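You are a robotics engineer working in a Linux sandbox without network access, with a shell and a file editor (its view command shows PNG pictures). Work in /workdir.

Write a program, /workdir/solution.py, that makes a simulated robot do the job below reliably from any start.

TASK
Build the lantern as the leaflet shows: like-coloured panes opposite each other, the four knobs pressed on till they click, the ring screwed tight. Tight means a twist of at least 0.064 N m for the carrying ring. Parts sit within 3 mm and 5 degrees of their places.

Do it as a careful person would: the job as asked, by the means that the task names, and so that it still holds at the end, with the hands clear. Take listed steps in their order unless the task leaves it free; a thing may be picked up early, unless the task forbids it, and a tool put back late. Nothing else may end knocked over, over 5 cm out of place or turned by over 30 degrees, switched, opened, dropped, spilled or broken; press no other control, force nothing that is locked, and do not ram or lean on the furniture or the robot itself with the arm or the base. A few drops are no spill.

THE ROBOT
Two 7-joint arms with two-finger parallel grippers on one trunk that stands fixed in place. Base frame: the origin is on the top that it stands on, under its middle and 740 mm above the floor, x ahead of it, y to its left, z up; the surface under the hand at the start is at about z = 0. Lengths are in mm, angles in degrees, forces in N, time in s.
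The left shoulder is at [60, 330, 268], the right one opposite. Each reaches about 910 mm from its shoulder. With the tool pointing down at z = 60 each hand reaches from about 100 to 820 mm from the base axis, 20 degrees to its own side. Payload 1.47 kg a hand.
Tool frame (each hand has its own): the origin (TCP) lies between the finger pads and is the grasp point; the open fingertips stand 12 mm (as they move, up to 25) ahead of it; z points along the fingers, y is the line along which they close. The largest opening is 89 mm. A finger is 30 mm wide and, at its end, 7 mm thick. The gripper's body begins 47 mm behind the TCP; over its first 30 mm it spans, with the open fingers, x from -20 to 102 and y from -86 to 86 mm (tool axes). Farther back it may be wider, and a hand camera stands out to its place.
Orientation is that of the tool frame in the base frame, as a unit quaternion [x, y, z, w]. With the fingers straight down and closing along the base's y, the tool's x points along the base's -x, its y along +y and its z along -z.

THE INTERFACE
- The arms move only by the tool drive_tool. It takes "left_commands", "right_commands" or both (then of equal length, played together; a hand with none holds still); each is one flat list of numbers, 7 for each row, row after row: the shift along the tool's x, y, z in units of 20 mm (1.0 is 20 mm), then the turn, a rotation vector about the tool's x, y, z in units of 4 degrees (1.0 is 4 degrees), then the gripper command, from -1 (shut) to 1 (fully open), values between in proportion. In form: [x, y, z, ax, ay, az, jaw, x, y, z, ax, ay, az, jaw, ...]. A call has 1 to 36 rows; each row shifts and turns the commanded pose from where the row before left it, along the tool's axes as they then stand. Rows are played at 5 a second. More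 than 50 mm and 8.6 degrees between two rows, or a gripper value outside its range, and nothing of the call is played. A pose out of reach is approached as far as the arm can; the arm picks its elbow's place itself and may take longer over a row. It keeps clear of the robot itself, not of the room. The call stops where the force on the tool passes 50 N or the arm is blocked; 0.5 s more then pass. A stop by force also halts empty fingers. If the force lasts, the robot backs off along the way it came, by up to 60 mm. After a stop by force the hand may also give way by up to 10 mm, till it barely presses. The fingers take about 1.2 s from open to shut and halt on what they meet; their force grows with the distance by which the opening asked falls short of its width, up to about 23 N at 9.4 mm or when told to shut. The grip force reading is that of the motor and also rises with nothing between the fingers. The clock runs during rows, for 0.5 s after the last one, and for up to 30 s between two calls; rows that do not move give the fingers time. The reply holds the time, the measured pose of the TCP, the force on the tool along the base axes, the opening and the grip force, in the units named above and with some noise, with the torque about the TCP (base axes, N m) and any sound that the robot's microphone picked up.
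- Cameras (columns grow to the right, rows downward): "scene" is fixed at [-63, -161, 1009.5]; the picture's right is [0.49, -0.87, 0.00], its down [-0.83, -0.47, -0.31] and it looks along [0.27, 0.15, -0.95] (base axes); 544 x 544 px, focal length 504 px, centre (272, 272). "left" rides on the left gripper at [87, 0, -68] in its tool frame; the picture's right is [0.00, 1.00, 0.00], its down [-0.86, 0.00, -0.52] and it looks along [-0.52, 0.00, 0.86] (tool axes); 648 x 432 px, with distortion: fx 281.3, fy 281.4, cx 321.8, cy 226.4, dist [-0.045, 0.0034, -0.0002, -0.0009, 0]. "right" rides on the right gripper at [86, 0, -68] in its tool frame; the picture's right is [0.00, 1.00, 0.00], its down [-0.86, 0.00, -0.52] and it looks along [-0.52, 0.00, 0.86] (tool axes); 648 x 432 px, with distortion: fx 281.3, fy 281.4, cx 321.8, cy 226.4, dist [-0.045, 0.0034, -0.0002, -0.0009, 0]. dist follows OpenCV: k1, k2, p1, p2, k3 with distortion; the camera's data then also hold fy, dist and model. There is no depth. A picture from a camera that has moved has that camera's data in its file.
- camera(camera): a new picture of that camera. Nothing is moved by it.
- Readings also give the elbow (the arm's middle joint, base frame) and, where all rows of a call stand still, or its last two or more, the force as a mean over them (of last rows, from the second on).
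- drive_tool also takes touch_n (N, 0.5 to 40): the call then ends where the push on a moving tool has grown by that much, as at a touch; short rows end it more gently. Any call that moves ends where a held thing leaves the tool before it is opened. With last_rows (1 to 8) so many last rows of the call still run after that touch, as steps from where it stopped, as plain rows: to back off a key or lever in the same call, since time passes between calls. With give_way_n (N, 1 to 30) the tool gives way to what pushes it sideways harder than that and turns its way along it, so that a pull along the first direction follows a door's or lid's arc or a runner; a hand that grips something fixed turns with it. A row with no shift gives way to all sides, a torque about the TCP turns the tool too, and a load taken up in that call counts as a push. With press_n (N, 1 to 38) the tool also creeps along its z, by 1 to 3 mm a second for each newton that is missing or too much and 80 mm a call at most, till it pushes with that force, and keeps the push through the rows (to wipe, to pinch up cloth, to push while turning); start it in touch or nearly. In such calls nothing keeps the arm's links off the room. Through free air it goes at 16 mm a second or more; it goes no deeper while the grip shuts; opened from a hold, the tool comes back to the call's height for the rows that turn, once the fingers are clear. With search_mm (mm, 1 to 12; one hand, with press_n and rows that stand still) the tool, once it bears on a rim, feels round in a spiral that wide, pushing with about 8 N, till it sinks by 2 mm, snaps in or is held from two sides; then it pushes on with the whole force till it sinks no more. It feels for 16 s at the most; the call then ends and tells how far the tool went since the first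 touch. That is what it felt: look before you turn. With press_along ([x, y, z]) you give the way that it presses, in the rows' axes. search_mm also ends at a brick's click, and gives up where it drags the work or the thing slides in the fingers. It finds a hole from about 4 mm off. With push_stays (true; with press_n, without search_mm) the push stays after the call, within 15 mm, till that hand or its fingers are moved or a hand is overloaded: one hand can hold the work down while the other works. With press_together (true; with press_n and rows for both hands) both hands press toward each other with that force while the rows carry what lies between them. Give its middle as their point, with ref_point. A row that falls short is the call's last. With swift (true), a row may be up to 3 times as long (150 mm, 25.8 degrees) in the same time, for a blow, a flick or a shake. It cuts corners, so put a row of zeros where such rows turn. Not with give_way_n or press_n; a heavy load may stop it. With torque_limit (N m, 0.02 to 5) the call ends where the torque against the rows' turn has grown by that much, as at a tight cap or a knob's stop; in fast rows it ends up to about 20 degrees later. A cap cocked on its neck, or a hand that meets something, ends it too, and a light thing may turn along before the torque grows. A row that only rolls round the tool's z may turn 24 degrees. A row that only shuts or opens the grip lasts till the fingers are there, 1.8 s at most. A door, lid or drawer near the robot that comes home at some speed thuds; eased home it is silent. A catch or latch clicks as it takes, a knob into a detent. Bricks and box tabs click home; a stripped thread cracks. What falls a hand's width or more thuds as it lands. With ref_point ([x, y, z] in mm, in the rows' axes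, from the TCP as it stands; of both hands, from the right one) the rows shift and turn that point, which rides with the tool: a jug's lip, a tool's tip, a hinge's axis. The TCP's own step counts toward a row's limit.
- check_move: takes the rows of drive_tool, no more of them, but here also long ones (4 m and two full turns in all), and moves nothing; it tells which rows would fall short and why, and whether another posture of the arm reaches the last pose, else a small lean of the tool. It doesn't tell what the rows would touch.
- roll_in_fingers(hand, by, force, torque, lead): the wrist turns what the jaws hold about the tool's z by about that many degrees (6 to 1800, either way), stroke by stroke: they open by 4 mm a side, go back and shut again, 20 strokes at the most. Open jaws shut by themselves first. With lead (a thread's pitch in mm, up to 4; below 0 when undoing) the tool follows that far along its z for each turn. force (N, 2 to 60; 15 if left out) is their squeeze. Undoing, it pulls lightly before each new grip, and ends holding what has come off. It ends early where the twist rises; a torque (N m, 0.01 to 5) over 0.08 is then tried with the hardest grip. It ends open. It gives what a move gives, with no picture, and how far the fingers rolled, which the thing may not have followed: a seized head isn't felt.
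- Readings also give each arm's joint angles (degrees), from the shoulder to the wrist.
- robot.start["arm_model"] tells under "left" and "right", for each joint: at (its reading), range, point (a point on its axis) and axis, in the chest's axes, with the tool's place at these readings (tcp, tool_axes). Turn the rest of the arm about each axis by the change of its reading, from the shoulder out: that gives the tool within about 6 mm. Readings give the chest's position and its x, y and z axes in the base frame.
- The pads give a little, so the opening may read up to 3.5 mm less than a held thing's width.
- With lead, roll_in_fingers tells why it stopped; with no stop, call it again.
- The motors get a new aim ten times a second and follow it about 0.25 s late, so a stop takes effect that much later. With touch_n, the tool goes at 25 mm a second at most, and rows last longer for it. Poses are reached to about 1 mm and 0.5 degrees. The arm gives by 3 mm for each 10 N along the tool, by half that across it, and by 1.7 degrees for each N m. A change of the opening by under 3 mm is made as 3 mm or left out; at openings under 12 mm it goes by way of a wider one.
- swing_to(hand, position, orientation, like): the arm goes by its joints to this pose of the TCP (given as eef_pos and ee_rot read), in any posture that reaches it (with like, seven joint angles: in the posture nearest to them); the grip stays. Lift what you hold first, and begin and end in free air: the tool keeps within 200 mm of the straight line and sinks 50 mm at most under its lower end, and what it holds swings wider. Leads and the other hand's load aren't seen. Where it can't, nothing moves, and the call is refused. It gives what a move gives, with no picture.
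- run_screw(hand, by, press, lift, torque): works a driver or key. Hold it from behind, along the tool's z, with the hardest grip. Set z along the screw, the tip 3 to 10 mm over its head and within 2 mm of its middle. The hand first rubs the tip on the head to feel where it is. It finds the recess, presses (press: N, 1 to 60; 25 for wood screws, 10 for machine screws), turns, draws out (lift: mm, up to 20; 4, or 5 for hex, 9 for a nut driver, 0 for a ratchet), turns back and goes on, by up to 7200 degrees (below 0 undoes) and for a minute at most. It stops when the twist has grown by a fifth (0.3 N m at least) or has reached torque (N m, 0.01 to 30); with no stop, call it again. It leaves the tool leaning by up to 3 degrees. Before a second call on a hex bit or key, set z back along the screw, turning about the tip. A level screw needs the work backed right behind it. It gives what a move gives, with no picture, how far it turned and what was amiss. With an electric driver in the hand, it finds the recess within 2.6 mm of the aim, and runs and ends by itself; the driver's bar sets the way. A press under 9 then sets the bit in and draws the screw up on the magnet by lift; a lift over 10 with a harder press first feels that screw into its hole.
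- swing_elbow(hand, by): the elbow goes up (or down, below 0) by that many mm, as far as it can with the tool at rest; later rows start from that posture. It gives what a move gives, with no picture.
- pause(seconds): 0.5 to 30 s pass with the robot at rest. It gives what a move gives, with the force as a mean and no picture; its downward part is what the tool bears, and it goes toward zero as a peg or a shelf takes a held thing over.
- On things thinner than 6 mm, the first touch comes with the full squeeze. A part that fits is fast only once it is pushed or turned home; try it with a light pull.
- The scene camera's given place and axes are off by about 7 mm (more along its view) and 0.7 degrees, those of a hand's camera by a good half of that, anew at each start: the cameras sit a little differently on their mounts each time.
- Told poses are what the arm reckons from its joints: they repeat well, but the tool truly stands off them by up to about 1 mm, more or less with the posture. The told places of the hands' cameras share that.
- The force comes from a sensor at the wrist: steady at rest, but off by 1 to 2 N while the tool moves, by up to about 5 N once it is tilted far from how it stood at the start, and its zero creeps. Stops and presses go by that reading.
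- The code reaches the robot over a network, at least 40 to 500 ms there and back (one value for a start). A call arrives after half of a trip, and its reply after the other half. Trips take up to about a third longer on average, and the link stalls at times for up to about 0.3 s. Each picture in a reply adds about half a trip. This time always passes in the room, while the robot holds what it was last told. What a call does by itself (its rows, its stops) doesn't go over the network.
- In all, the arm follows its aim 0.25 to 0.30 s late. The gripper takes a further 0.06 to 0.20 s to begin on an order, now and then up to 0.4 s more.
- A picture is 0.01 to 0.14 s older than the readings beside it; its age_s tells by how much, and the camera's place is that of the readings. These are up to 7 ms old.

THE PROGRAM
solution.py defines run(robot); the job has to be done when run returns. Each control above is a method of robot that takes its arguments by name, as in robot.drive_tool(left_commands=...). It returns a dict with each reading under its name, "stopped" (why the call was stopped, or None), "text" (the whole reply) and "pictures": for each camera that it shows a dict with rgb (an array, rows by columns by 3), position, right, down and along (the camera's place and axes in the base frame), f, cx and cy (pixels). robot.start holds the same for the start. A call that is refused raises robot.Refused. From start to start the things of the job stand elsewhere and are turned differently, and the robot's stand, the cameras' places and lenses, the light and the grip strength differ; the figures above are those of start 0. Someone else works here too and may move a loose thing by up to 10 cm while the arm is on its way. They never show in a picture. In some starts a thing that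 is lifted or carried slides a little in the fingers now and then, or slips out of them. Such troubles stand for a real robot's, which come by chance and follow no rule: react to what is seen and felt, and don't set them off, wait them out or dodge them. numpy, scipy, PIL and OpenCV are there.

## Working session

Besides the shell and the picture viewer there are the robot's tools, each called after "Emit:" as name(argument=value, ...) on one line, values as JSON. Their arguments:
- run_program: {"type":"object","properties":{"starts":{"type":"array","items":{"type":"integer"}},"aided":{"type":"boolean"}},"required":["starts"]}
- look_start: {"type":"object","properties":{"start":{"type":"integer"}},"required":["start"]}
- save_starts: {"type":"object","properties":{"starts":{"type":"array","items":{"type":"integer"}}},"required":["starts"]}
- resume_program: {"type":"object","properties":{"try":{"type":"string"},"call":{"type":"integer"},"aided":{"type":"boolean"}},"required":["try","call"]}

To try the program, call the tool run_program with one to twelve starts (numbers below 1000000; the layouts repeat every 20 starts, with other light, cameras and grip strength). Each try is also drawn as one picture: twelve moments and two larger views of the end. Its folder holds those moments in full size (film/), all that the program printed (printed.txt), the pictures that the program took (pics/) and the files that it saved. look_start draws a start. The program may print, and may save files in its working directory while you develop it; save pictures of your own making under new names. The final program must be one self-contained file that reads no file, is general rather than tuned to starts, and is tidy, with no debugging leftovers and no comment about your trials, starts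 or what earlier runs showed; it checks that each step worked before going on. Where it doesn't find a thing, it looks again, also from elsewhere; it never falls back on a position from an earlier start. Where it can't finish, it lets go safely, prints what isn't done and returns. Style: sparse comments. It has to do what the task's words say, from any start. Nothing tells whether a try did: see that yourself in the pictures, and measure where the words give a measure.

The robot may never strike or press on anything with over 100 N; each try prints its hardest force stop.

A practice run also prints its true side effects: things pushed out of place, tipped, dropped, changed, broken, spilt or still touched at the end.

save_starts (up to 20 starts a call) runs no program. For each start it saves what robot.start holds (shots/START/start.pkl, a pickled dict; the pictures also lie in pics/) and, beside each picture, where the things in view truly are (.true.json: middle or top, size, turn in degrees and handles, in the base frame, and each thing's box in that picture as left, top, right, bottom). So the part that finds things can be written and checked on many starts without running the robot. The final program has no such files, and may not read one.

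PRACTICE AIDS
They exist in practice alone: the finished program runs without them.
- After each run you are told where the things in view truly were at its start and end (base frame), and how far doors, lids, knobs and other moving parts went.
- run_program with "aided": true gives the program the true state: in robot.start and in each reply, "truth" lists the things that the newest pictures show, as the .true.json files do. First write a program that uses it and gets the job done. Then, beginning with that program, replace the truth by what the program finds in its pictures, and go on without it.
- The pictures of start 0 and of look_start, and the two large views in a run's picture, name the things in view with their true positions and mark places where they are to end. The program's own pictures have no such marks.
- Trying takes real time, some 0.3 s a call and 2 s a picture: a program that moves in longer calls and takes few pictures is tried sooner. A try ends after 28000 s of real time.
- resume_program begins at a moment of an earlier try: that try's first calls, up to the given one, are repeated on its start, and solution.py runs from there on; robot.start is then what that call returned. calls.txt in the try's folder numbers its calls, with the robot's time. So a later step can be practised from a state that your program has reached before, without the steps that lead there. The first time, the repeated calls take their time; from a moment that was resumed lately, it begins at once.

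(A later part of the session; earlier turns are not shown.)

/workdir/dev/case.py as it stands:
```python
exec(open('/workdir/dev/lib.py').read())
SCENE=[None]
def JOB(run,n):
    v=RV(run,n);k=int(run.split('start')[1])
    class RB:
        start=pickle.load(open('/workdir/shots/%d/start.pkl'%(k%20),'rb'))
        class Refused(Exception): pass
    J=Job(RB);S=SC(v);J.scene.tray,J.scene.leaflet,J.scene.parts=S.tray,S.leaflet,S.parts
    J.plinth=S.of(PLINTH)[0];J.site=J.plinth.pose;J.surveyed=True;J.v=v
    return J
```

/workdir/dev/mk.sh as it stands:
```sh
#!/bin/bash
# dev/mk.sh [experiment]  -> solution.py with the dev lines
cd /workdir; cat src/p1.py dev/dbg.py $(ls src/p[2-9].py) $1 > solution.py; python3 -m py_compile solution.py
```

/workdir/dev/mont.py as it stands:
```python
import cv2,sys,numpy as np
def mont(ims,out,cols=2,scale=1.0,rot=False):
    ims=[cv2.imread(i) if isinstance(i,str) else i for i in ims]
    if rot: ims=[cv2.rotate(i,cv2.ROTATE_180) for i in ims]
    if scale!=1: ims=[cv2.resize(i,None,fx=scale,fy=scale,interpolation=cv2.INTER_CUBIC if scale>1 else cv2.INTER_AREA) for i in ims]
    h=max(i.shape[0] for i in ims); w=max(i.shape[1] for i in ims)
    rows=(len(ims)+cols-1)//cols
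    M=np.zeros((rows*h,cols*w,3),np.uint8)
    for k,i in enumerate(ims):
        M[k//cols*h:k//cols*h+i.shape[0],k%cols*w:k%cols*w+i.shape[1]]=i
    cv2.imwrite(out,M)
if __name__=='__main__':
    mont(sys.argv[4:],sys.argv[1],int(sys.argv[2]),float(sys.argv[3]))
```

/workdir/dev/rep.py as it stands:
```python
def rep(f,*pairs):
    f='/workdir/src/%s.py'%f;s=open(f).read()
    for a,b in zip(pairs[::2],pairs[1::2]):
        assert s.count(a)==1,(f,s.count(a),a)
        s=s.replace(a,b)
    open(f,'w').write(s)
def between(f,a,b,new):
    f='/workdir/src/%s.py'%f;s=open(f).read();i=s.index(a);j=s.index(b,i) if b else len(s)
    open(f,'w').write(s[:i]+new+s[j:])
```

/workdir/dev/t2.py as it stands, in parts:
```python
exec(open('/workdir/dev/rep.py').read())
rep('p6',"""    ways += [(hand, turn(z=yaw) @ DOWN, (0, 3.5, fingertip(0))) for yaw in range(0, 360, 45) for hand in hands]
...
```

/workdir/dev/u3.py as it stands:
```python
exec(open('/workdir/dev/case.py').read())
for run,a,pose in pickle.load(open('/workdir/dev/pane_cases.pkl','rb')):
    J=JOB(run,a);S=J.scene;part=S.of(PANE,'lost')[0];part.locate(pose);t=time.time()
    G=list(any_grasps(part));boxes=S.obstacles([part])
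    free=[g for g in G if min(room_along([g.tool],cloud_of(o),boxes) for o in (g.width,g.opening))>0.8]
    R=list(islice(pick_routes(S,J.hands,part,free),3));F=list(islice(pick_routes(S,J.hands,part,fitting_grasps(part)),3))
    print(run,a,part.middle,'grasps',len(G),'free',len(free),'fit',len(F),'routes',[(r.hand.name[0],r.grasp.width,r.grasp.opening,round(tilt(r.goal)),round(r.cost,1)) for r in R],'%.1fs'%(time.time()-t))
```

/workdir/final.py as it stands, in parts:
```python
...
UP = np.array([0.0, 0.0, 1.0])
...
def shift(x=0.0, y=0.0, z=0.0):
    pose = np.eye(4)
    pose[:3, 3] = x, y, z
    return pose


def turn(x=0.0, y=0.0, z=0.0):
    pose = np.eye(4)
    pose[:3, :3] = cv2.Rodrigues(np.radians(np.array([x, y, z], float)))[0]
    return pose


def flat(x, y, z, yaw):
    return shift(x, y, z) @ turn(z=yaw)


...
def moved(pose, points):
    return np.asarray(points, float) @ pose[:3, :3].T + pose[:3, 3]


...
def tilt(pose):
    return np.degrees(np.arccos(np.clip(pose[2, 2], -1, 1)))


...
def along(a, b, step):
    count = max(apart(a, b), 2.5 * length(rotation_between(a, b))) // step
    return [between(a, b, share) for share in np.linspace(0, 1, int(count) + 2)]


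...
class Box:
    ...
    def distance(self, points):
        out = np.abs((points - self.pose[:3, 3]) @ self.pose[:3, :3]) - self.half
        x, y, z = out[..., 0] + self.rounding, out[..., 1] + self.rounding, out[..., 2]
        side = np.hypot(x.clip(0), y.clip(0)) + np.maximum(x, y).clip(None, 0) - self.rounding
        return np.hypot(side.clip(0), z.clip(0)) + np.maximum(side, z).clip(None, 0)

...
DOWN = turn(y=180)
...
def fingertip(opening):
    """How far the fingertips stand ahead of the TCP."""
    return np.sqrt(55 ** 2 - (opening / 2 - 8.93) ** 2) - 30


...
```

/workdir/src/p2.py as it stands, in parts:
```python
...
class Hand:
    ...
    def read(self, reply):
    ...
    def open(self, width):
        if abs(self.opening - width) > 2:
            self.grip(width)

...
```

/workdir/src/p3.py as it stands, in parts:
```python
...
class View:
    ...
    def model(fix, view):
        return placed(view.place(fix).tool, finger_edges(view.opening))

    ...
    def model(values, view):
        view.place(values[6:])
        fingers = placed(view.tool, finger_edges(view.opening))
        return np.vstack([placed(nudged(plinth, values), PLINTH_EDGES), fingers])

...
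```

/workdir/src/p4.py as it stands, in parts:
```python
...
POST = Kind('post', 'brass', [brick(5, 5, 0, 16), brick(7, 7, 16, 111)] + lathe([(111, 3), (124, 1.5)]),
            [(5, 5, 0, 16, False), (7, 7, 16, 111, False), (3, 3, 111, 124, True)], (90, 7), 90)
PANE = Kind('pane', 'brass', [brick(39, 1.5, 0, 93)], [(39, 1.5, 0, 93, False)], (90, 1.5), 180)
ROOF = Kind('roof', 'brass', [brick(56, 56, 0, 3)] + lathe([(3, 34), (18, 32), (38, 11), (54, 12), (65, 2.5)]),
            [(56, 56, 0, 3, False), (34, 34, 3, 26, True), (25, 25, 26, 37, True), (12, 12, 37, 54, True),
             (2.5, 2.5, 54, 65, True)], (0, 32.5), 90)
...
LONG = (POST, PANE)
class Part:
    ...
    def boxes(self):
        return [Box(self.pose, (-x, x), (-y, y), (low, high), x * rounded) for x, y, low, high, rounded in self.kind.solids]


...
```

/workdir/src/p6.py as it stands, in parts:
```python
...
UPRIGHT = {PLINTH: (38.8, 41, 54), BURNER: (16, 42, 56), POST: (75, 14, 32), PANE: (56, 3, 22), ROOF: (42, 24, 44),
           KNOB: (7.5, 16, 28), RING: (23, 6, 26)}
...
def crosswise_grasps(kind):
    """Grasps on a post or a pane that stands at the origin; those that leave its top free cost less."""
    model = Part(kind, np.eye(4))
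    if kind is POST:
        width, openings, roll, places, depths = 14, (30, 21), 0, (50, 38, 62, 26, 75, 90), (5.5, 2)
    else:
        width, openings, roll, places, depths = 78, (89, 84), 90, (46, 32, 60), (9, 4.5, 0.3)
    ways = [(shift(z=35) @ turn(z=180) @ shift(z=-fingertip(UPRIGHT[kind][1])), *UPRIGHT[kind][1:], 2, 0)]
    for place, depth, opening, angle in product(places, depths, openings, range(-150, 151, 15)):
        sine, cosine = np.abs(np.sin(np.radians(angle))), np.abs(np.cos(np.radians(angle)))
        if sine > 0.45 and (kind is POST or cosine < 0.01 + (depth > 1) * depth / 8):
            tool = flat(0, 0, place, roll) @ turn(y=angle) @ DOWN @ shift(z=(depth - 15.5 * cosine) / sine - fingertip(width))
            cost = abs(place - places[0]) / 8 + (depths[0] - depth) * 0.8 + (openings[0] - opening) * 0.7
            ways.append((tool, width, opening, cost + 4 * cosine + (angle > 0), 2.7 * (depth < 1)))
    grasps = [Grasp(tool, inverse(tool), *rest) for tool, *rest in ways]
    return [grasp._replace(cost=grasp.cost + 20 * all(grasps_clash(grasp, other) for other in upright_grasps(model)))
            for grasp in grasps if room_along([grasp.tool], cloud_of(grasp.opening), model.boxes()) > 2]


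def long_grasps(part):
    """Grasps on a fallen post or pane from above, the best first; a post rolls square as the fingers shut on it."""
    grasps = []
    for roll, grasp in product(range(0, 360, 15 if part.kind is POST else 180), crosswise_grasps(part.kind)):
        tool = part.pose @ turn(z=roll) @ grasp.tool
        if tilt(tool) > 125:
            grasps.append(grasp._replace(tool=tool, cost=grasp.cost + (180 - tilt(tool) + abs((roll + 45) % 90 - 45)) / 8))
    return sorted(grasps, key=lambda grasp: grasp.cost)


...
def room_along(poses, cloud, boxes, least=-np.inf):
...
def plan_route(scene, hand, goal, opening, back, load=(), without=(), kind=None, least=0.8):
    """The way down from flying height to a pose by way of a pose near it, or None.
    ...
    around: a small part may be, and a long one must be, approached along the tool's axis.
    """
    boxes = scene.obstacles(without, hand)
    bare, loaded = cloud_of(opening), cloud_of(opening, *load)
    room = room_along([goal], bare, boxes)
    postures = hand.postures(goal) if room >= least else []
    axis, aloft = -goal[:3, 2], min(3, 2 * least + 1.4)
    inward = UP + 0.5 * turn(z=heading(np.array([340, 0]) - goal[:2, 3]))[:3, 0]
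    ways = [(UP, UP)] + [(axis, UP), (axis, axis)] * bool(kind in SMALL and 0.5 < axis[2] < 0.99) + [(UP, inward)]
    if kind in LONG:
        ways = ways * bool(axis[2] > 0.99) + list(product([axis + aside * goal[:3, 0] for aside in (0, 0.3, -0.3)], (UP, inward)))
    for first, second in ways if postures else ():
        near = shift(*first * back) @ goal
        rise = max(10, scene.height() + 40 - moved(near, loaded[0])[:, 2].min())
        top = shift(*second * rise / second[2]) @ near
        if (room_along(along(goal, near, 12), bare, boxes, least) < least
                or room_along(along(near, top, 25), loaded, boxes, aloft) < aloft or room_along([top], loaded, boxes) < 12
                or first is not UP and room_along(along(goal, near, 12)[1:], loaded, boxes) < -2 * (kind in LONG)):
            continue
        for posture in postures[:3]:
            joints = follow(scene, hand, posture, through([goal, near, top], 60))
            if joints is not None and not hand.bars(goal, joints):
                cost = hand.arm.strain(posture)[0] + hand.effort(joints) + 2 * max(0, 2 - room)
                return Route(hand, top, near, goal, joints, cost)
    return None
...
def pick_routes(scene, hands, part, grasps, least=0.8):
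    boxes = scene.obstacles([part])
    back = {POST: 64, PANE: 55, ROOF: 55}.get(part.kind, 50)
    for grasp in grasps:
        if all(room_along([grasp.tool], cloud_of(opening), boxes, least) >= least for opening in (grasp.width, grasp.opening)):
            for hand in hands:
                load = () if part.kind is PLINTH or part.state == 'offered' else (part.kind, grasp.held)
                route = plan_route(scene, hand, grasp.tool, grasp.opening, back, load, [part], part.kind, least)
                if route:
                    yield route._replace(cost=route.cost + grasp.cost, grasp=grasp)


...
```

View /workdir/runs/028_start206/film.png

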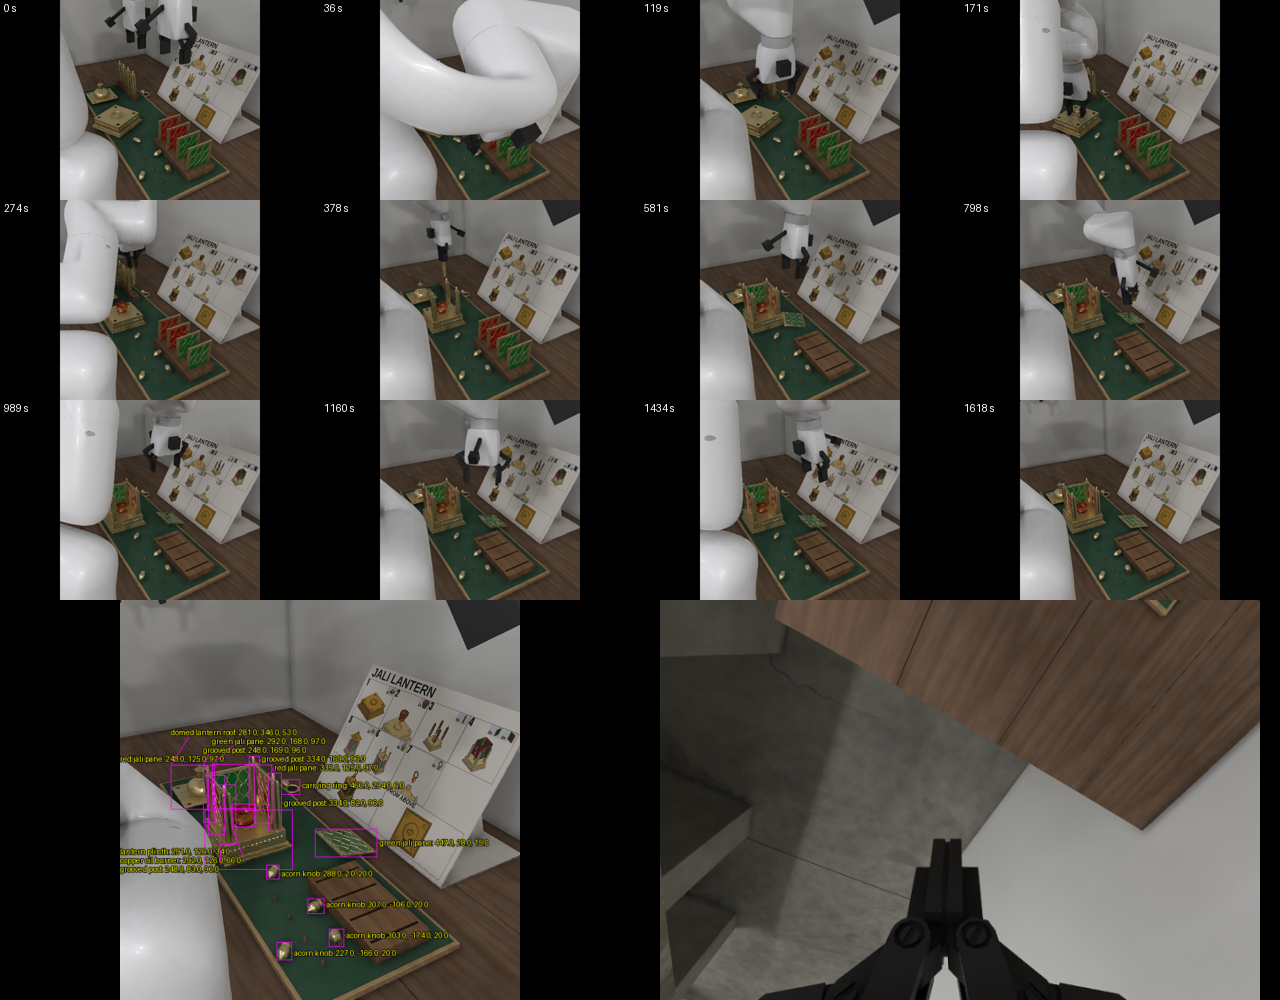

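```bash
cd /workdir; sed -n 195,303p src/p4.py; cat src/p2.py | sed -n 75,204p
```

```text
        return total - 0.1 * (kind.half[1] - 2 - points[..., 2].min(1)).clip(0)

    density = np.sum(values(places[:len(places) // 100 * 100].reshape(-1, 100, 3), 3), 0)[..., layers[-1]].ravel() ** 6.0 + 1e-9
    middles = places[rng.choice(len(density), 20000, p=density.astype(float) / density.sum(dtype=float))]
    turns = Rotation.random(len(middles), rng).as_matrix()
    best = np.argsort(-scores(middles, turns, 4))
    for size, count in zip(np.geomspace(9, 1.2, 18), np.geomspace(200, 12, 18).astype(int)):
        tries = 3000 // count
        parents, sizes = np.repeat(best[:count], tries), np.tile(np.linspace(0, 1.3 * size, tries), count)
        steps = rng.normal(size=(len(parents), 6)) * sizes[:, None] * ((0.6, 0.6, 2, 1, 1, 0) if kind is POST else 1)
        middles = middles[parents] + np.einsum('nij,nj->ni', turns[parents], steps[:, :3])
        turns = turns[parents] @ Rotation.from_rotvec(steps[:, 3:], degrees=True).as_matrix()
        score = scores(middles, turns, max(3 if kind is POST else 1.5, 0.45 * size)).reshape(count, tries)
        best = (np.arange(count) * tries + score.argmax(1))[np.argsort(-score.max(1))]
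    pose = shift(*middles[best[0]])
    pose[:3, :3] = turns[best[0]]
    return pose @ shift(*-kind.middle)


def facing_edges(view, kind, pose, boxes):
    """The edges of a post or a pane that a picture shows."""
    eye = moved(inverse(pose), view.origin) - kind.middle
    edges = [placed(turn(z=yaw), POST_FACE if kind is POST else PANE_FACE) for yaw in range(0, 360, kind.period)
             if eye @ turn(z=yaw)[:3, 1] > 0.25 * length(eye)]
    edges = np.vstack([np.zeros((0, 6))] + edges + [POST_TOP_EDGES] * int(kind is POST and eye[2] > 0.7 * length(eye)))
    return edges[view.shows(moved(pose, edges[:, :3]), boxes)]


def fit_faces(views, kind, pose, boxes, spread):
    """Fits a post or a pane to the pictures, turning it about its middle; also gives the share of edges matched."""
    edges = {view: facing_edges(view, kind, pose, boxes) for view in views}
    views = [view for view in views if len(edges[view]) > 30]
    if not views:
        return pose, 0.0

    def posed(step):
        return nudged(pose @ shift(*kind.middle), step) @ shift(*-kind.middle)

    step, matched = fit_edges(views, lambda step, view: placed(posed(step), edges[view]), np.zeros(6), spread, (4, 3, 2, 2))
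    return posed(step), matched


def best_shift(views, kind, pose, boxes, offsets):
    """The pose, shifted by that offset at which the pictures show its edges most strongly."""
    edges = {view: placed(pose, facing_edges(view, kind, pose, boxes)) for view in views}
    score = sum(edge_strength(view, edges[view], offsets, 1, 25) for view in views if len(edges[view]))
    return shift(*offsets[np.argmax(score)]) @ pose


def seek_standing(views, near, boxes):
    """As fit_faces, for a post that may stand upright near a pose: on the tray, the rack or the plinth, or in a hole."""
    offsets = grid(span(-20, 20, 1), span(-20, 20, 1), np.array([12, 16, 32, 50]) - 24)
    start = best_shift(views, POST, flat(*near[:2, 3], 24, heading(near[:3, 0])), boxes, offsets)
    fits = [fit_faces(views, POST, start @ turn(z=roll), boxes, [2, 2, 1, 0.3, 0.3, 8]) for roll in range(0, 90, 15)]
    return max(fits, key=lambda fit: fit[1])


def fit_post(views, pose, boxes):
    """As fit_faces, from a rough pose in which a post may be rolled or the wrong way round."""
    steep, ways = abs(pose[2, 2]) > 0.7, product((0, 180), [0], (-3, 3))
    if steep:
        ways = product(np.array([0, -6, 6]) + 180 * (pose[2, 2] < 0), (0, -6, 6), (-5, 3))
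    ends = [pose @ shift(z=62 + slide) @ turn(x=x) @ turn(y=y) @ shift(z=-62) for x, y, slide in ways]
    fits = [fit_faces(views, POST, end @ turn(z=roll), boxes, [3, 3, 4, 3, 3, 8]) for end in ends for roll in range(0, 90, 18)]
    return max(fits + [seek_standing(views, pose, boxes)] if steep else fits, key=lambda fit: fit[1])


def fit_pane(views, poses, boxes):
    """As fit_faces, from rough poses; its pattern lets a pane's fit settle in many places, so more are tried."""
    rng, spread = np.random.default_rng(0), [3, 3, 4, 5, 5, 8]
    best = max((fit_faces(views, PANE, pose, boxes, spread) for pose in poses), key=lambda fit: fit[1])
    for attempt in range(20):
        if best[1] < 0.62 or attempt < 3:
            swing = turn(y=90 * (attempt % 5 == 2)) @ turn(*rng.normal(0, 4, 3))
            start = (best[0] if attempt % 3 else poses[0]) @ shift(*PANE.middle) @ swing @ shift(*-PANE.middle)
            start = best_shift(views, PANE, start, boxes, grid(*[span(-7, 7, 1.4)] * 3))
            best = max(best, fit_faces(views, PANE, start, boxes, spread), key=lambda fit: fit[1])
    return best


def fit_crosswise(view, kind, held):
    """As fit_faces, for a post or a pane that may have shifted and swung between the fingers."""
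    closing = np.abs(held[1, :3])
    starts = [view.tool @ shift(x, 0, z + 20) @ turn(y=swing) @ shift(z=-20) @ held
              for x, z, swing in grid((0, -4, 4), (0, -3, 3), (0, -6, 6))]
    fits = [fit_faces([view], kind, start, (), np.r_[4 - 3.7 * closing, 0.3 + 4 * closing]) for start in starts]
    return max(fits, key=lambda fit: fit[1])


def merit(part):
    """A fit's score, less for a knob that would rest on its tip, which is rare."""
    return part.score * (0.88 if part.kind is KNOB and tilt(part.pose) > 120 else 1)


def guesses(patch, place, level, leaning):
    """Poses of a part near a place, the best fitting first: lying or standing, or else leaning on something."""
    kind = patch.kind
    slope, height = kind.lying
    if not leaning:
        rests = [(slope, 0, height, 360), (0, 0, kind.half[2], kind.period)] + [(134, 0, 10.5, 360)] * (kind is KNOB)
    elif kind.symmetric:
        rests = [(slope + lean, 0, height + 2, 360) for lean in (22, -22)]
    else:
        rests = [(slope + lean, roll, height + 7, 360) for lean, roll in ((20, -30), (20, 30), (10, -55), (10, 55), (-20, 0))]
    poses = [kind.pose((*place[:2], level + height), direction, slope, 90 + roll)
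             for slope, roll, height, most in rests for direction in range(0, most, 20)]
    return sorted((Part(kind, *patch.slide(pose)) for pose in poses), key=merit, reverse=True)



    def __init__(self, robot, name):
        self.robot, self.name = robot, name
        self.side = 1 if name == 'left' else -1
        self.arm = Arm(robot.start['arm_model'][name], np.array(robot.start['chest position']))
        self.base = self.arm.points[0]
        self.lens = Lens()
        self.part = self.held = self.bound_for = None
        self.way_out, self.barred, self.known_postures, self.heard = [], [], {}, ''
        self.parked = self.may_flip = False
        self.parking = flat(250, 540 * self.side, 400, 60 * self.side) @ DOWN
        self.read(robot.start)
        self.aim = self.pose
        self.jaw = float(np.clip((self.opening - 43.9) / 44.9, -1, 1))

    def read(self, reply):
        self.pose = shift(*reply[self.name + '_eef_pos'])
        self.pose[:3, :3] = Rotation.from_quat(reply[self.name + '_ee_rot']).as_matrix()
        self.joints = np.array(reply[self.name + '_joint angles'])
        self.opening = reply[self.name + '_opening']
        self.force = np.array(reply[self.name + '_wrist_force'])
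        self.torque = np.array(reply[self.name + '_ft_torque'])
        self.stopped = reply.get('stopped')
        self.leaning = 'blocked' in (self.stopped or '') or 'leant on' in reply.get('text', '')
        self.heard += ' '.join(line for line in reply.get('text', '').splitlines() if line.startswith('heard'))
        self.reply = reply  #D

    def postures(self, pose):
        """Postures for this pose or one very like it."""
        key = tuple(np.round(np.r_[pose[:3, 3] / 14, pose[:3, :3].ravel() * 14]))
        if key not in self.known_postures:
            self.known_postures[key] = self.arm.postures(pose)
        return [joints for joints in self.known_postures[key] if self.may_flip or not flipped(joints)]

    def bars(self, goal, joints):
        """Whether a route like this one has proved impossible."""
        return any(np.abs(joints - route.joints).max() < 25 and alike(goal, route.goal) for route in self.barred)

    @property
    def roll(self):
        """The last joint's angle, counted about the tool's z."""
        return self.joints[6] * np.sign(self.arm.axes[6] @ self.arm.tool[:3, 2])

    @property
    def offering(self):
        return self.part is not None and self.part.state == 'offered'

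    @property
    def slipping(self):
        """Whether a post or a pane has slid so far that it hangs by its very end."""
        return bool(self.bound_for) and self.part.kind in LONG and self.opening < UPRIGHT[self.part.kind][1] - 1

    def boxes(self):
        return gripper_boxes(self.pose, self.opening) + [cylinder(shift(*middle), radius, -radius, radius)
                                                         for middle, radius in zip(*self.arm.balls(self.joints))]

    def effort(self, joints):
        return np.abs(joints - self.joints).max() / 100 + 1.5 * self.parked

    def rows(self, start, end, step, twist):
        change = rotation_between(start, end)
        count = int(np.ceil(max(1, apart(start, end) / step, length(change) / twist)))
        move = (end[:3, 3] - start[:3, 3]) / count / 20
        return [[*(move @ between(start, end, i / count)[:3, :3]), *(change / count / 4), self.jaw] for i in range(count)]

    def still(self, count):
        return [[0] * 6 + [self.jaw]] * count

    def drive(self, rows, **options):
        for first in range(0, len(rows), 36):
            commands = {self.name + '_commands': [float(value) for row in rows[first:first + 36] for value in row]}
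            self.read(self.robot.drive_tool(**commands, **options))
            note(self, options)  #D
            if self.stopped:
                self.aim = self.pose
                break
        self.check_load()
        if options and self.leaning:
            raise Failed(f'the {self.name} arm meets something')

    def check_load(self):
        part = self.part
        if part and (self.opening < 1.2 or 'held thing left' in (self.stopped or '')):
            self.read(self.robot.pause(seconds=2))
            if self.opening < 1.2:
                part.lose(self.pose @ self.held)
                self.part = None
            raise Failed(f'the {part.kind.name} slipped')

    def go(self, pose, step=30, twist=8, wait=0, **options):
        rows = self.rows(self.aim, pose, step, twist) + self.still(wait)
        self.aim = pose
        self.drive(rows, **options)

    def can_go(self, *poses):
        rows = [row for a, b in zip((self.aim,) + poses, poses) for row in self.rows(a, b, 120, 30)]
        reply = self.robot.check_move(**{self.name + '_commands': [float(value) for row in rows for value in row]})
        log('   check', reply['text']) if 'fall short' in reply['text'] else None  #D
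        return self.name + ' hand would fall short' not in reply

    def grip(self, width):
        self.jaw = float(np.clip((width - 43.9) / 44.9, -1, 1)) if width else -1.0
        self.drive(self.still(1))

    def open(self, width):
        if abs(self.opening - width) > 2:
            self.grip(width)

    def swing(self, joints, pose=None):
        pose, self.stopped = self.arm.forward(joints)[0][0] if pose is None else pose, None
        try:
            self.read(self.robot.swing_to(hand=self.name, position=pose[:3, 3].tolist(), like=joints.tolist(),
                                          orientation=Rotation.from_matrix(pose[:3, :3]).as_quat().tolist()))
        except self.robot.Refused as error:
            log('   refused', joints.round(), error)  #D
            return False
        self.aim = self.pose if self.stopped else pose
        note(self, {'swing': joints.round().tolist()})  #D
        self.check_load()
        return not self.stopped

    def look(self, tag=''):
        """A picture; the hand must be at rest and touch nothing."""
        reply = self.robot.camera(camera=self.name)
        view = View(reply['pictures'][self.name], self.lens, self.pose[:3, 3], self.opening)
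        self.aim = view.tool
        keep(self, reply, view, tag)  #D
        return view
```

```bash
cd /workdir; grep -n -A28 "STEP fetch pane @570" runs/028_start206/log.txt | cut -c1-200 | head -90
```

```text
531:STEP fetch pane @570
532- route right cost 5.3 (380.8 151.2 38.2 | yaw 105.0 tilt 152.0 dir -165) [ 49.  47.   1.  49.  15. 107. -54.]
533-  581.0 l [387.8  66.7 212. ] e [-0.2  0.8  0. ] F [-0.5 -0.2  0. ] Tz -0.01 op 88.7 
534-  583.6 l [251.1 539.7 400.3] e [ 1.1 -0.3  0.3] F [-0.4 -0.7  0. ] Tz 0.0 op 88.7 {'swing': [-17.0, -38.0, -19.0, 120.0, -11.0, 97.0, -153.0]}
535-  586.5 r [380.6 151.5 222.6] e [-0.2  0.3 -0.1] F [ 0.  -0.5 -0.4] Tz -0.03 op 32.9 {'swing': [49.0, 47.0, 1.0, 49.0, 15.0, 107.0, -54.0]}
536-  588.2 r [380.8 151.4 222.5] e [ 0.   0.2 -0.2] F [-0.2 -0.7 -0.6] Tz -0.04 op 0.0 
537-  590.1 r [380.5 150.3  88.1] e [-0.3 -0.9 -0.1] F [-0.3 -0.9 -0.7] Tz -0.06 op 0.0 
538-  push pane [386.7  65.8  20.7] [ 19.4 -72.4   0. ]
539-  591.1 r [380.5 150.7  70.9] e [-0.3 -0.5  0.2] F [ 0.  -0.5 -0.4] Tz -0.02 op 0.0 
540-  593.9 r [380.5 150.8  37.5] e [-0.3 -0.4 -0.7] F [-0.2 -0.6 -0.5] Tz -0.02 op 0.0 {'touch_n': 3}
541-  594.8 r [380.6 150.9  37.9] e [-0.2 -0.3 -0.3] F [ 0.  -0.6 -0.3] Tz -0.03 op 0.0 
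542-  600.4 r [400.5  78.2  38.1] e [ 0.3 -0.5 -0.1] F [ 0.1 -0.5 -0.5] Tz -0.05 op 0.0 {'touch_n': 7}
543-  602.0 r [380.7 150.6  38.4] e [-0.1 -0.6  0.2] F [-0.1 -0.5 -0.4] Tz -0.02 op 0.0 
544-STEP search pane @584
545- route right cost 0.5 (406.4 30.8 207.2 | yaw 90.0 tilt 172.0 dir 90) [ 44.   2.   0. 117.   7.  55. -50.]
546-  604.3 r [380.4 150.8  87.6] e [-0.4 -0.4 -0.6] F [-0.4 -1.  -0.7] Tz -0.05 op 0.0 
547-  605.7 r [380.6 151.2 223.2] e [-0.2  0.   0.5] F [-0.2 -0.5 -0.8] Tz -0.01 op 0.0 
548-  607.9 r [406.3  30.5 217.1] e [-0.1 -0.3 -0.1] F [ 0.3  0.4 -0.3] Tz 0.0 op 0.0 {'swing': [44.0, 2.0, 0.0, 117.0, 7.0, 55.0, -50.0]}
549-  610.0 r [406.5  30.3 217.1] e [ 0.1 -0.5 -0.1] F [-0.1  0.2 -0.3] Tz 0.0 op 88.7 
550-  611.0 r [407.2  30.6 207.3] e [ 0.8 -0.2  0.1] F [ 0.   0.3 -0.5] Tz 0.0 op 88.7 
551-  pic 062_view
552- route right cost 0.8 (368.5 -7.2 207.2 | yaw 180.0 tilt 172.0 dir 180) [  44.    1.    0.  117.    6.   68. -139.]
553-  614.6 r [367.8  -6.6 207.4] e [-0.7  0.6  0.2] F [ 0.  -0.1 -0.4] Tz 0.0 op 88.7 
554-  pic 063_view
555- route right cost 1.1 (444.4 -7.2 207.2 | yaw -0.0 tilt 172.0 dir -0) [ 42.   2.  -0. 118.  -7.  54.  46.]
556-  615.6 r [368.4  -7.7 216.8] e [-0.1 -0.5 -0.4] F [-0.1 -0.1 -0.3] Tz 0.0 op 88.7 
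557-  620.0 r [445.   -7.6 217.7] e [ 0.6 -0.4  0.5] F [-0.1  0.3 -0.5] Tz 0.01 op 88.7 {'swing': [42.0, 2.0, -0.0, 118.0, -7.0, 54.0, 46.0]}
558-  621.1 r [444.2  -6.8 207. ] e [-0.2  0.4 -0.2] F [ 0.2  0.3 -0.5] Tz -0.01 op 88.7 
559-  pic 064_view
```

```bash
cd /workdir; sed -n 560,625p runs/028_start206/log.txt | cut -c1-190
```

```text
  found pane (393.8 59.3 18.9 | yaw 154.7 tilt 89.9 dir -115) matched 0.78
 route right cost 0.6 (372.9 18.2 114.2 | yaw -45.0 tilt 172.0 dir -45) [ 51.   1.   0. 118.  -9.  62. 101.]
  628.0 r [373.3  18.8 113.7] e [ 0.4  0.6 -0.5] F [-0.2  0.2 -0.2] Tz 0.01 op 88.7 
  pic 065_view
 route right cost 1.0 (373.9 15.8 114.2 | yaw 90.0 tilt 172.0 dir 90) [ 46.  -3.  -0. 125.   7.  53. -48.]
  629.4 r [371.7  17.9 211.9] e [-1.2 -0.3 -0.1] F [-0.2  0.2 -0.7] Tz 0.01 op 88.7 
  633.1 r [374.4  16.  211.9] e [ 0.5  0.2 -0.1] F [ 0.   0.1 -0.1] Tz 0.0 op 88.7 {'swing': [46.0, -3.0, -0.0, 125.0, 7.0, 53.0, -48.0]}
  634.9 r [374.1  15.  114.1] e [ 0.2 -0.8 -0.1] F [-0.2  0.1 -0.6] Tz 0.0 op 88.7 
  pic 066_view
  found pane (393.7 59.3 18.1 | yaw 154.8 tilt 89.9 dir -115) matched 0.79
  loose pane at [373.9  17.2  18.2] tilt 90 dir 65
STEP fetch pane @584
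 route right cost 11.6 (369.0 3.5 33.9 | yaw -115.2 tilt 174.6 dir 156) [ 46.  -1.  -1. 119.   6.  64. 158.]
  642.6 r [372.9  15.9 212. ] e [-1.   0.1  0. ] F [ 0.   0.  -0.5] Tz 0.0 op 88.7 
  647.5 r [369.2   3.4 218.8] e [ 0.2 -0.1 -0.2] F [-0.1 -0.2 -0.2] Tz 0.0 op 88.7 {'swing': [46.0, -1.0, -1.0, 119.0, 6.0, 64.0, 158.0]}
  649.4 r [368.7   3.8  88.3] e [-0.3  0.3 -0.6] F [ 0.   0.2 -0.3] Tz 0.01 op 88.7 
  650.2 r [368.8   3.7  88.7] e [-0.2  0.2 -0.2] F [ 0.1  0.3 -0.2] Tz 0.01 op 88.7 
  651.3 r [368.8   3.9  69.7] e [-0.2  0.4  0.1] F [ 0.   0.3 -0.3] Tz 0.01 op 88.7 
  653.9 r [368.3   3.5  30.9] e [-0.5 -0.1 -0.3] F [ 0.   0.3 -0.4] Tz 0.01 op 88.7 {'touch_n': 5}
  655.6 r [368.3   3.9  32.1] e [-0.5  0.3  0.9] F [-0.2 -0.2 -0.1] Tz 0.01 op 78.1 
  656.4 r [368.3   3.9  32.1] e [-0.5  0.3  0.9] F [-0.2 -0.2 -0.2] Tz 0.0 op 78.1 
  658.0 r [368.5   3.9  54.9] e [-0.4  0.4  0.6] F [-0.2  0.  -1.1] Tz 0.0 op 78.1 
  659.5 r [368.9   3.5  89.4] e [-0.1  0.   0.5] F [ 0.1 -0.2 -0.8] Tz 0.0 op 78.1 
STEP hand_over right pane @584
  pic 067_cross_pane
  load pane [-0.1 -0.   1.3] [ 0.5 -0.1 -0. ] q 0.68
  held pane at [373.4  17.3  74.7] tilt 90 dir 65
 route right cost -1.4 (411.1 -18.8 230.2 | yaw -88.6 tilt 127.9 dir 38) [ 30. -39.  23. 165.  43.   1. 115.]
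  665.8 r [367.9 -53.4 272.5] e [ 0.2 -0.4 -0.8] F [ 0.1  0.4 -1. ] Tz -0.05 op 30.0  stopped in row 9 (right hand): the held thing left the tool
FAILED the pane slipped 
STEP search pane @584
 route right cost 0.6 (403.6 -61.4 207.2 | yaw -45.0 tilt 172.0 dir -45) [ 42.  -6.   0. 126.  -9.  60.  91.]
  672.8 r [403.4 -61.4 207.3] e [-0.2  0.   0.1] F [-0.3  0.3 -0.4] Tz 0.0 op 0.0 
  675.1 r [403.7 -61.2 207.3] e [0.1 0.2 0.1] F [ 0.  -0.1 -0.6] Tz 0.01 op 88.7 
  pic 068_view
 route right cost 1.5 (403.6 -7.7 207.2 | yaw 45.0 tilt 172.0 dir 45) [ 43.  -5.  -0. 126.   0.  50.  -2.]
  678.7 r [404.5  -7.8 207.3] e [ 0.9 -0.1  0.1] F [-0.1  0.  -0.6] Tz 0.01 op 88.7 
  pic 069_view
 route right cost 2.9 (338.8 -34.6 207.2 | yaw 180.0 tilt 172.0 dir 180) [  44.   -7.   -0.  125.    6.   67. -139.]
  679.8 r [402.8  -7.9 216.8] e [-0.8 -0.2 -0.4] F [-0.4  0.  -0.5] Tz 0.0 op 88.7 
  683.3 r [339.1 -34.5 217.7] e [0.3 0.1 0.5] F [ 0.   0.1 -0.6] Tz 0.01 op 88.7 {'swing': [44.0, -7.0, -0.0, 125.0, 6.0, 67.0, -139.0]}
  684.4 r [339.  -34.8 207.2] e [ 0.2 -0.2 -0. ] F [ 0.1 -0.4 -0.2] Tz 0.01 op 88.7 
  pic 070_view
  found pane (458.3 92.2 13.8 | yaw -167.6 tilt 92.3 dir -78) matched 0.73
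 route right cost 0.6 (469.2 46.7 107.2 | yaw 180.0 tilt 172.0 dir 180) [  40.   22.    0.   89.    5.   74. -141.]
  691.7 r [469.1  46.9 107.2] e [-0.1  0.2  0. ] F [-0.3 -0.3 -0.7] Tz 0.0 op 88.7 
  pic 071_view
 route right cost 1.0 (467.8 45.3 107.2 | yaw 90.0 tilt 172.0 dir 90) [ 40.  13.   0. 105.   7.  57. -53.]
  695.3 r [468.9  45.  108. ] e [ 1.1 -0.3  0.8] F [-0.2  0.1 -0.4] Tz 0.0 op 88.7 
  pic 072_view
  found pane (458.7 92.2 13.1 | yaw -167.7 tilt 92.3 dir -78) matched 0.64
  loose pane at [468.3  46.7  11.2] tilt 88 dir 102
STEP fetch pane @584
 route right cost 2.2 (493.2 120.8 25.8 | yaw 165.0 tilt 180.0 dir -15) [  46.   32.    0.   74.   -0.   74. -119.]
  705.0 r [493.2 120.6  75.4] e [-0.  -0.2 -0.4] F [-0.3  0.1 -0.3] Tz -0.01 op 88.7 
  707.0 r [492.9 120.5  75.1] e [-0.3 -0.3 -0.7] F [-0.2  0.  -0.3] Tz 0.0 op 0.0 
  push pane [468.3  46.7  11.2] [-10.3 -38.6   0. ]
  708.0 r [493.3 120.4  57.9] e [ 0.1 -0.4 -0.4] F [ 0.1 -0.2 -0.1] Tz 0.01 op 0.0 
  710.8 r [493.3 120.   24.7] e [ 0.1 -0.8 -1.1] F [-0.1  0.1 -0.3] Tz 0.01 op 0.0 {'touch_n': 3}
  711.6 r [493.3 119.9  24.7] e [ 0.1 -0.9 -1.1] F [-0.2  0.1 -0.2] Tz 0.01 op 0.0 
  715.0 r [483.1  80.7  25.1] e [ 0.2 -1.4 -0.7] F [-0.1  0.4 -0.4] Tz 0.01 op 0.0 {'touch_n': 7}
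  716.2 r [493.2 119.   25.2] e [-0.  -1.8 -0.6] F [ 0.1 -0.5 -0.2] Tz 0.0 op 0.0 
STEP search pane @584
 route right cost 0.4 (420.2 6.6 207.2 | yaw 180.0 tilt 172.0 dir 180) [  41.   10.    0.  106.    6.   71. -141.]
  718.5 r [493.1 119.3  75.1] e [-0.1 -1.5 -0.7] F [-0.2  0.  -0.5] Tz 0.0 op 0.0 
  720.0 r [492.5 119.7 221.7] e [-0.7 -1.1 -0.6] F [-0.3 -0.5  0. ] Tz 0.01 op 0.0 
```

```bash
cd /workdir; cp -r src src_ctx15a; cat > /tmp/ed1.py <<'EOF'
exec(open('/workdir/dev/rep.py').read())
rep('p6', '''        width, openings, roll, places, depths = 14, (30, 21), 0, (50, 38, 62, 26, 75, 90), (5.5, 2)
    else:
        width, openings, roll, places, depths = 78, (89, 84), 90, (46, 32, 60), (9, 4.5, 0.3)
    ways = [(shift(z=35) @ turn(z=180) @ shift(z=-fingertip(UPRIGHT[kind][1])), *UPRIGHT[kind][1:], 2, 0)]
    for place, depth, opening, angle in product(places, depths, openings, range(-150, 151, 15)):
        sine, cosine = np.abs(np.sin(np.radians(angle))), np.abs(np.cos(np.radians(angle)))
        if sine > 0.45 and (kind is POST or cosine < 0.01 + (depth > 1) * depth / 8):
            tool = flat(0, 0, place, roll) @ turn(y=angle) @ DOWN @ shift(z=(depth - 15.5 * cosine) / sine - fingertip(width))
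            cost = abs(place - places[0]) / 8 + (depths[0] - depth) * 0.8 + (openings[0] - opening) * 0.7
            ways.append((tool, width, opening, cost + 4 * cosine + (angle > 0), 2.7 * (depth < 1)))
''', '''        full, slacks, rolls, places, depths = 14, (16, 7), [0], (50, 38, 62, 26, 75, 90), (5.5, 2)
    else:
        full, slacks, rolls, places, depths = 78, (11, 6), (90, 81, 99, 72, 108), (46, 32, 60, 18, 75), (9, 4.5, 0.3)
    ways = [(shift(z=35) @ turn(z=180) @ shift(z=-fingertip(UPRIGHT[kind][1])), *UPRIGHT[kind][1:], 2, 0)]
    for place, depth, slack, roll, angle in product(places, depths, slacks, rolls, range(-150, 151, 15)):
        (sine, _, cosine), (width, slant, _) = np.abs(turn(y=angle)[:3, 2]), np.abs(turn(z=roll - rolls[0])[:3, 0]) * full
        if sine > 0.45 and (kind is POST or cosine < 0.01 + (depth > 1) * depth / 8):
            reach = (depth + slant / 2 - 15.5 * cosine) / sine
            tool = flat(0, 0, place, roll) @ turn(y=angle) @ DOWN @ shift(z=reach - fingertip(width))
            cost = abs(place - places[0]) / 8 + (depths[0] - depth) * 0.8 + (slacks[0] - slack) * 0.7 + slant / 4
            ways.append((tool, width, width + slack, cost + 4 * cosine + (angle > 0), 2.7 * (depth < 1)))
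    for x, z, angle, opening in product((0, -27, 27), (12, 46, 81), range(0, 360, 20), (22, 14)) if kind is PANE else ():
        tool = shift(x, 0, z) @ turn(y=angle) @ DOWN @ shift(z=10 - fingertip(3))
        if model.boxes()[0].distance(moved(tool, UP * -22)) > 0:
            ways.append((tool, 3, opening, 4 + np.hypot(x, z - 46) / 15 + (22 - opening) / 2, 0))
''')
rep('p6', "        if tilt(tool) > 125:", "        if tilt(tool) > 112:")
rep('p6', '''        ways = ways * bool(axis[2] > 0.99) + list(product([axis + aside * goal[:3, 0] for aside in (0, 0.3, -0.3)], (UP, inward)))
''', '''        asides = (0, 0.3, -0.3) + (0.7, -0.7) * bool(fallen)
        ways = ways * bool(axis[2] > 0.99 or fallen) + list(product([axis + aside * goal[:3, 0] for aside in asides], (UP, inward)))
''')
rep('p6', '''    ways = [(UP, UP)] + [(axis''', '''    fallen = [box for part in without if kind in LONG and part.state == 'loose' for box in part.boxes()]
    ways = [(UP, UP)] + [(axis''')
rep('p6', '''        if (room_along(along(goal, near, 12), bare, boxes, least) < least
''', '''        if (room_along(along(goal, near, 12), bare, boxes, least) < least or room_along(along(goal, near, 6), bare, fallen) < 1
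''')
rep('p6', '''    back = {POST: 64, PANE: 55, ROOF: 55}.get(part.kind, 50)
''', '''    backs = {POST: [64], PANE: [55, 110], ROOF: [55]}.get(part.kind, [50])[:1 + (part.state == 'loose')]
''')
rep('p6', '''                route = plan_route(scene, hand, grasp.tool, grasp.opening, back, load, [part], part.kind, least)
                if route:
                    yield''', '''                routes = (plan_route(scene, hand, grasp.tool, grasp.opening, back, load, [part], part.kind, least) for back in backs)
                for route in islice(filter(None, routes), 1):
                    yield''')
EOF
python3 /tmp/ed1.py; bash dev/mk.sh; time python3 dev/u3.py; cat dev/lib.py | head -30
```

```text
028_start205 60 [312.66 -18.72 158.56] grasps 394 free 106 fit 3 routes [('l', 3, 22, 168, np.float64(29.3)), ('r', 3, 22, 168, np.float64(29.2)), ('l', 3, 22, 168, np.float64(27.6))] 4.6s
028_start205 64 [317.28  -5.24 146.  ] grasps 838 free 84 fit 0 routes [('l', np.float64(78.0), np.float64(89.0), 148, np.float64(9.4)), ('r', np.float64(78.0), np.float64(89.0), 148, np.float64(9.8)), ('l', np.float64(78.0), np.float64(89.0), 163, np.float64(10.1))] 1.4s
028_start205 81 [317.16 -33.28  93.53] grasps 723 free 20 fit 0 routes [('l', np.float64(78.0), np.float64(89.0), 155, np.float64(9.1)), ('r', np.float64(78.0), np.float64(89.0), 155, np.float64(8.8)), ('l', np.float64(78.0), np.float64(89.0), 155, np.float64(10.8))] 2.1s
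028_start206 148 [447.18  28.31  15.75] grasps 838 free 0 fit 0 routes [] 0.7s
028_start206 57 [386.74  65.8   20.67] grasps 838 free 0 fit 0 routes [] 1.7s
028_start206 68 [468.26  46.73  11.14] grasps 838 free 0 fit 0 routes [] 0.8s
028_start206 73 [460.84  21.86  12.38] grasps 838 free 0 fit 0 routes [] 0.7s
028_start206 78 [454.34  52.83  13.14] grasps 838 free 0 fit 0 routes [] 0.8s
import pickle,glob,sys,time,re,os
sys.path.insert(0,'/workdir/dev')
from mont import mont
for _f in sorted(glob.glob('/workdir/src/p*.py')): exec(compile(open(_f).read(),_f,'exec'))
VERB=[0]
def tlog(*a): pass
def log(*a):
    if VERB[0]: print(*a)
np.set_printoptions(suppress=True,linewidth=170,precision=2)
def LV(n,lenses):
    r=pickle.load(open(n if n.endswith('.pkl') else '/workdir/runs/'+n+'.pkl','rb'));h,c=list(r['pictures'].items())[0]
    st=r['state'];v=View(c,lenses.setdefault(h,Lens()),np.array(st[h+'_eef_pos']),st[h+'_opening']);v.truth=r.get('truth');v.hand=h;v.state=st;v.name=n;return v
def draw(v,X,s=2,box=None,col=(255,0,255),m=12,size=None):
    uv=v.project(np.asarray(X)[:,:3]);im=v.rgb[:,:,::-1]
    if box is None: box=(0,0,im.shape[1],im.shape[0])
    if box=='auto':
        lo=np.clip(uv.min(0)-m,0,[640,424]).astype(int);hi=np.maximum((uv.max(0)+m).astype(int),lo+8);box=(*lo,*hi)
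    im=np.ascontiguousarray(im[box[1]:box[3],box[0]:box[2]])
    if size: s=size/max(im.shape[:2])
    im=cv2.resize(im,None,fx=s,fy=s,interpolation=cv2.INTER_CUBIC)
    for u in ((uv-box[:2]+.5)*s-.5).clip(-99,3000): cv2.circle(im,(int(u[0]*16),int(u[1]*16)),12,col,-1,cv2.LINE_AA,4)
    return im
def cut(v,o,a,b,ar,br,s=10,step=5,gamma=.8):
    i=np.arange(ar[0],ar[1],1/s);j=np.arange(br[1],br[0],-1/s)
    X=np.array(o,float)+i[None,:,None]*np.array(a,float)+j[:,None,None]*np.array(b,float)
    uv=v.project(X).astype(np.float32)
    im=cv2.remap(v.rgb[:,:,::-1].copy(),uv[...,0],uv[...,1],cv2.INTER_CUBIC)
    im=(255*(im/255.)**gamma).astype(np.uint8);ov=im.copy()
    for x in range(-(-ar[0]//step)*step,ar[1],step):
        X=int((x-ar[0])*s);cv2.line(ov,(X,0),(X,im.shape[0]),(255,255,0),1);cv2.putText(im,str(x),(X+2,12),0,.38,(0,255,255),1)
real	0m13.929s
user	0m13.864s
sys	0m0.144s
```

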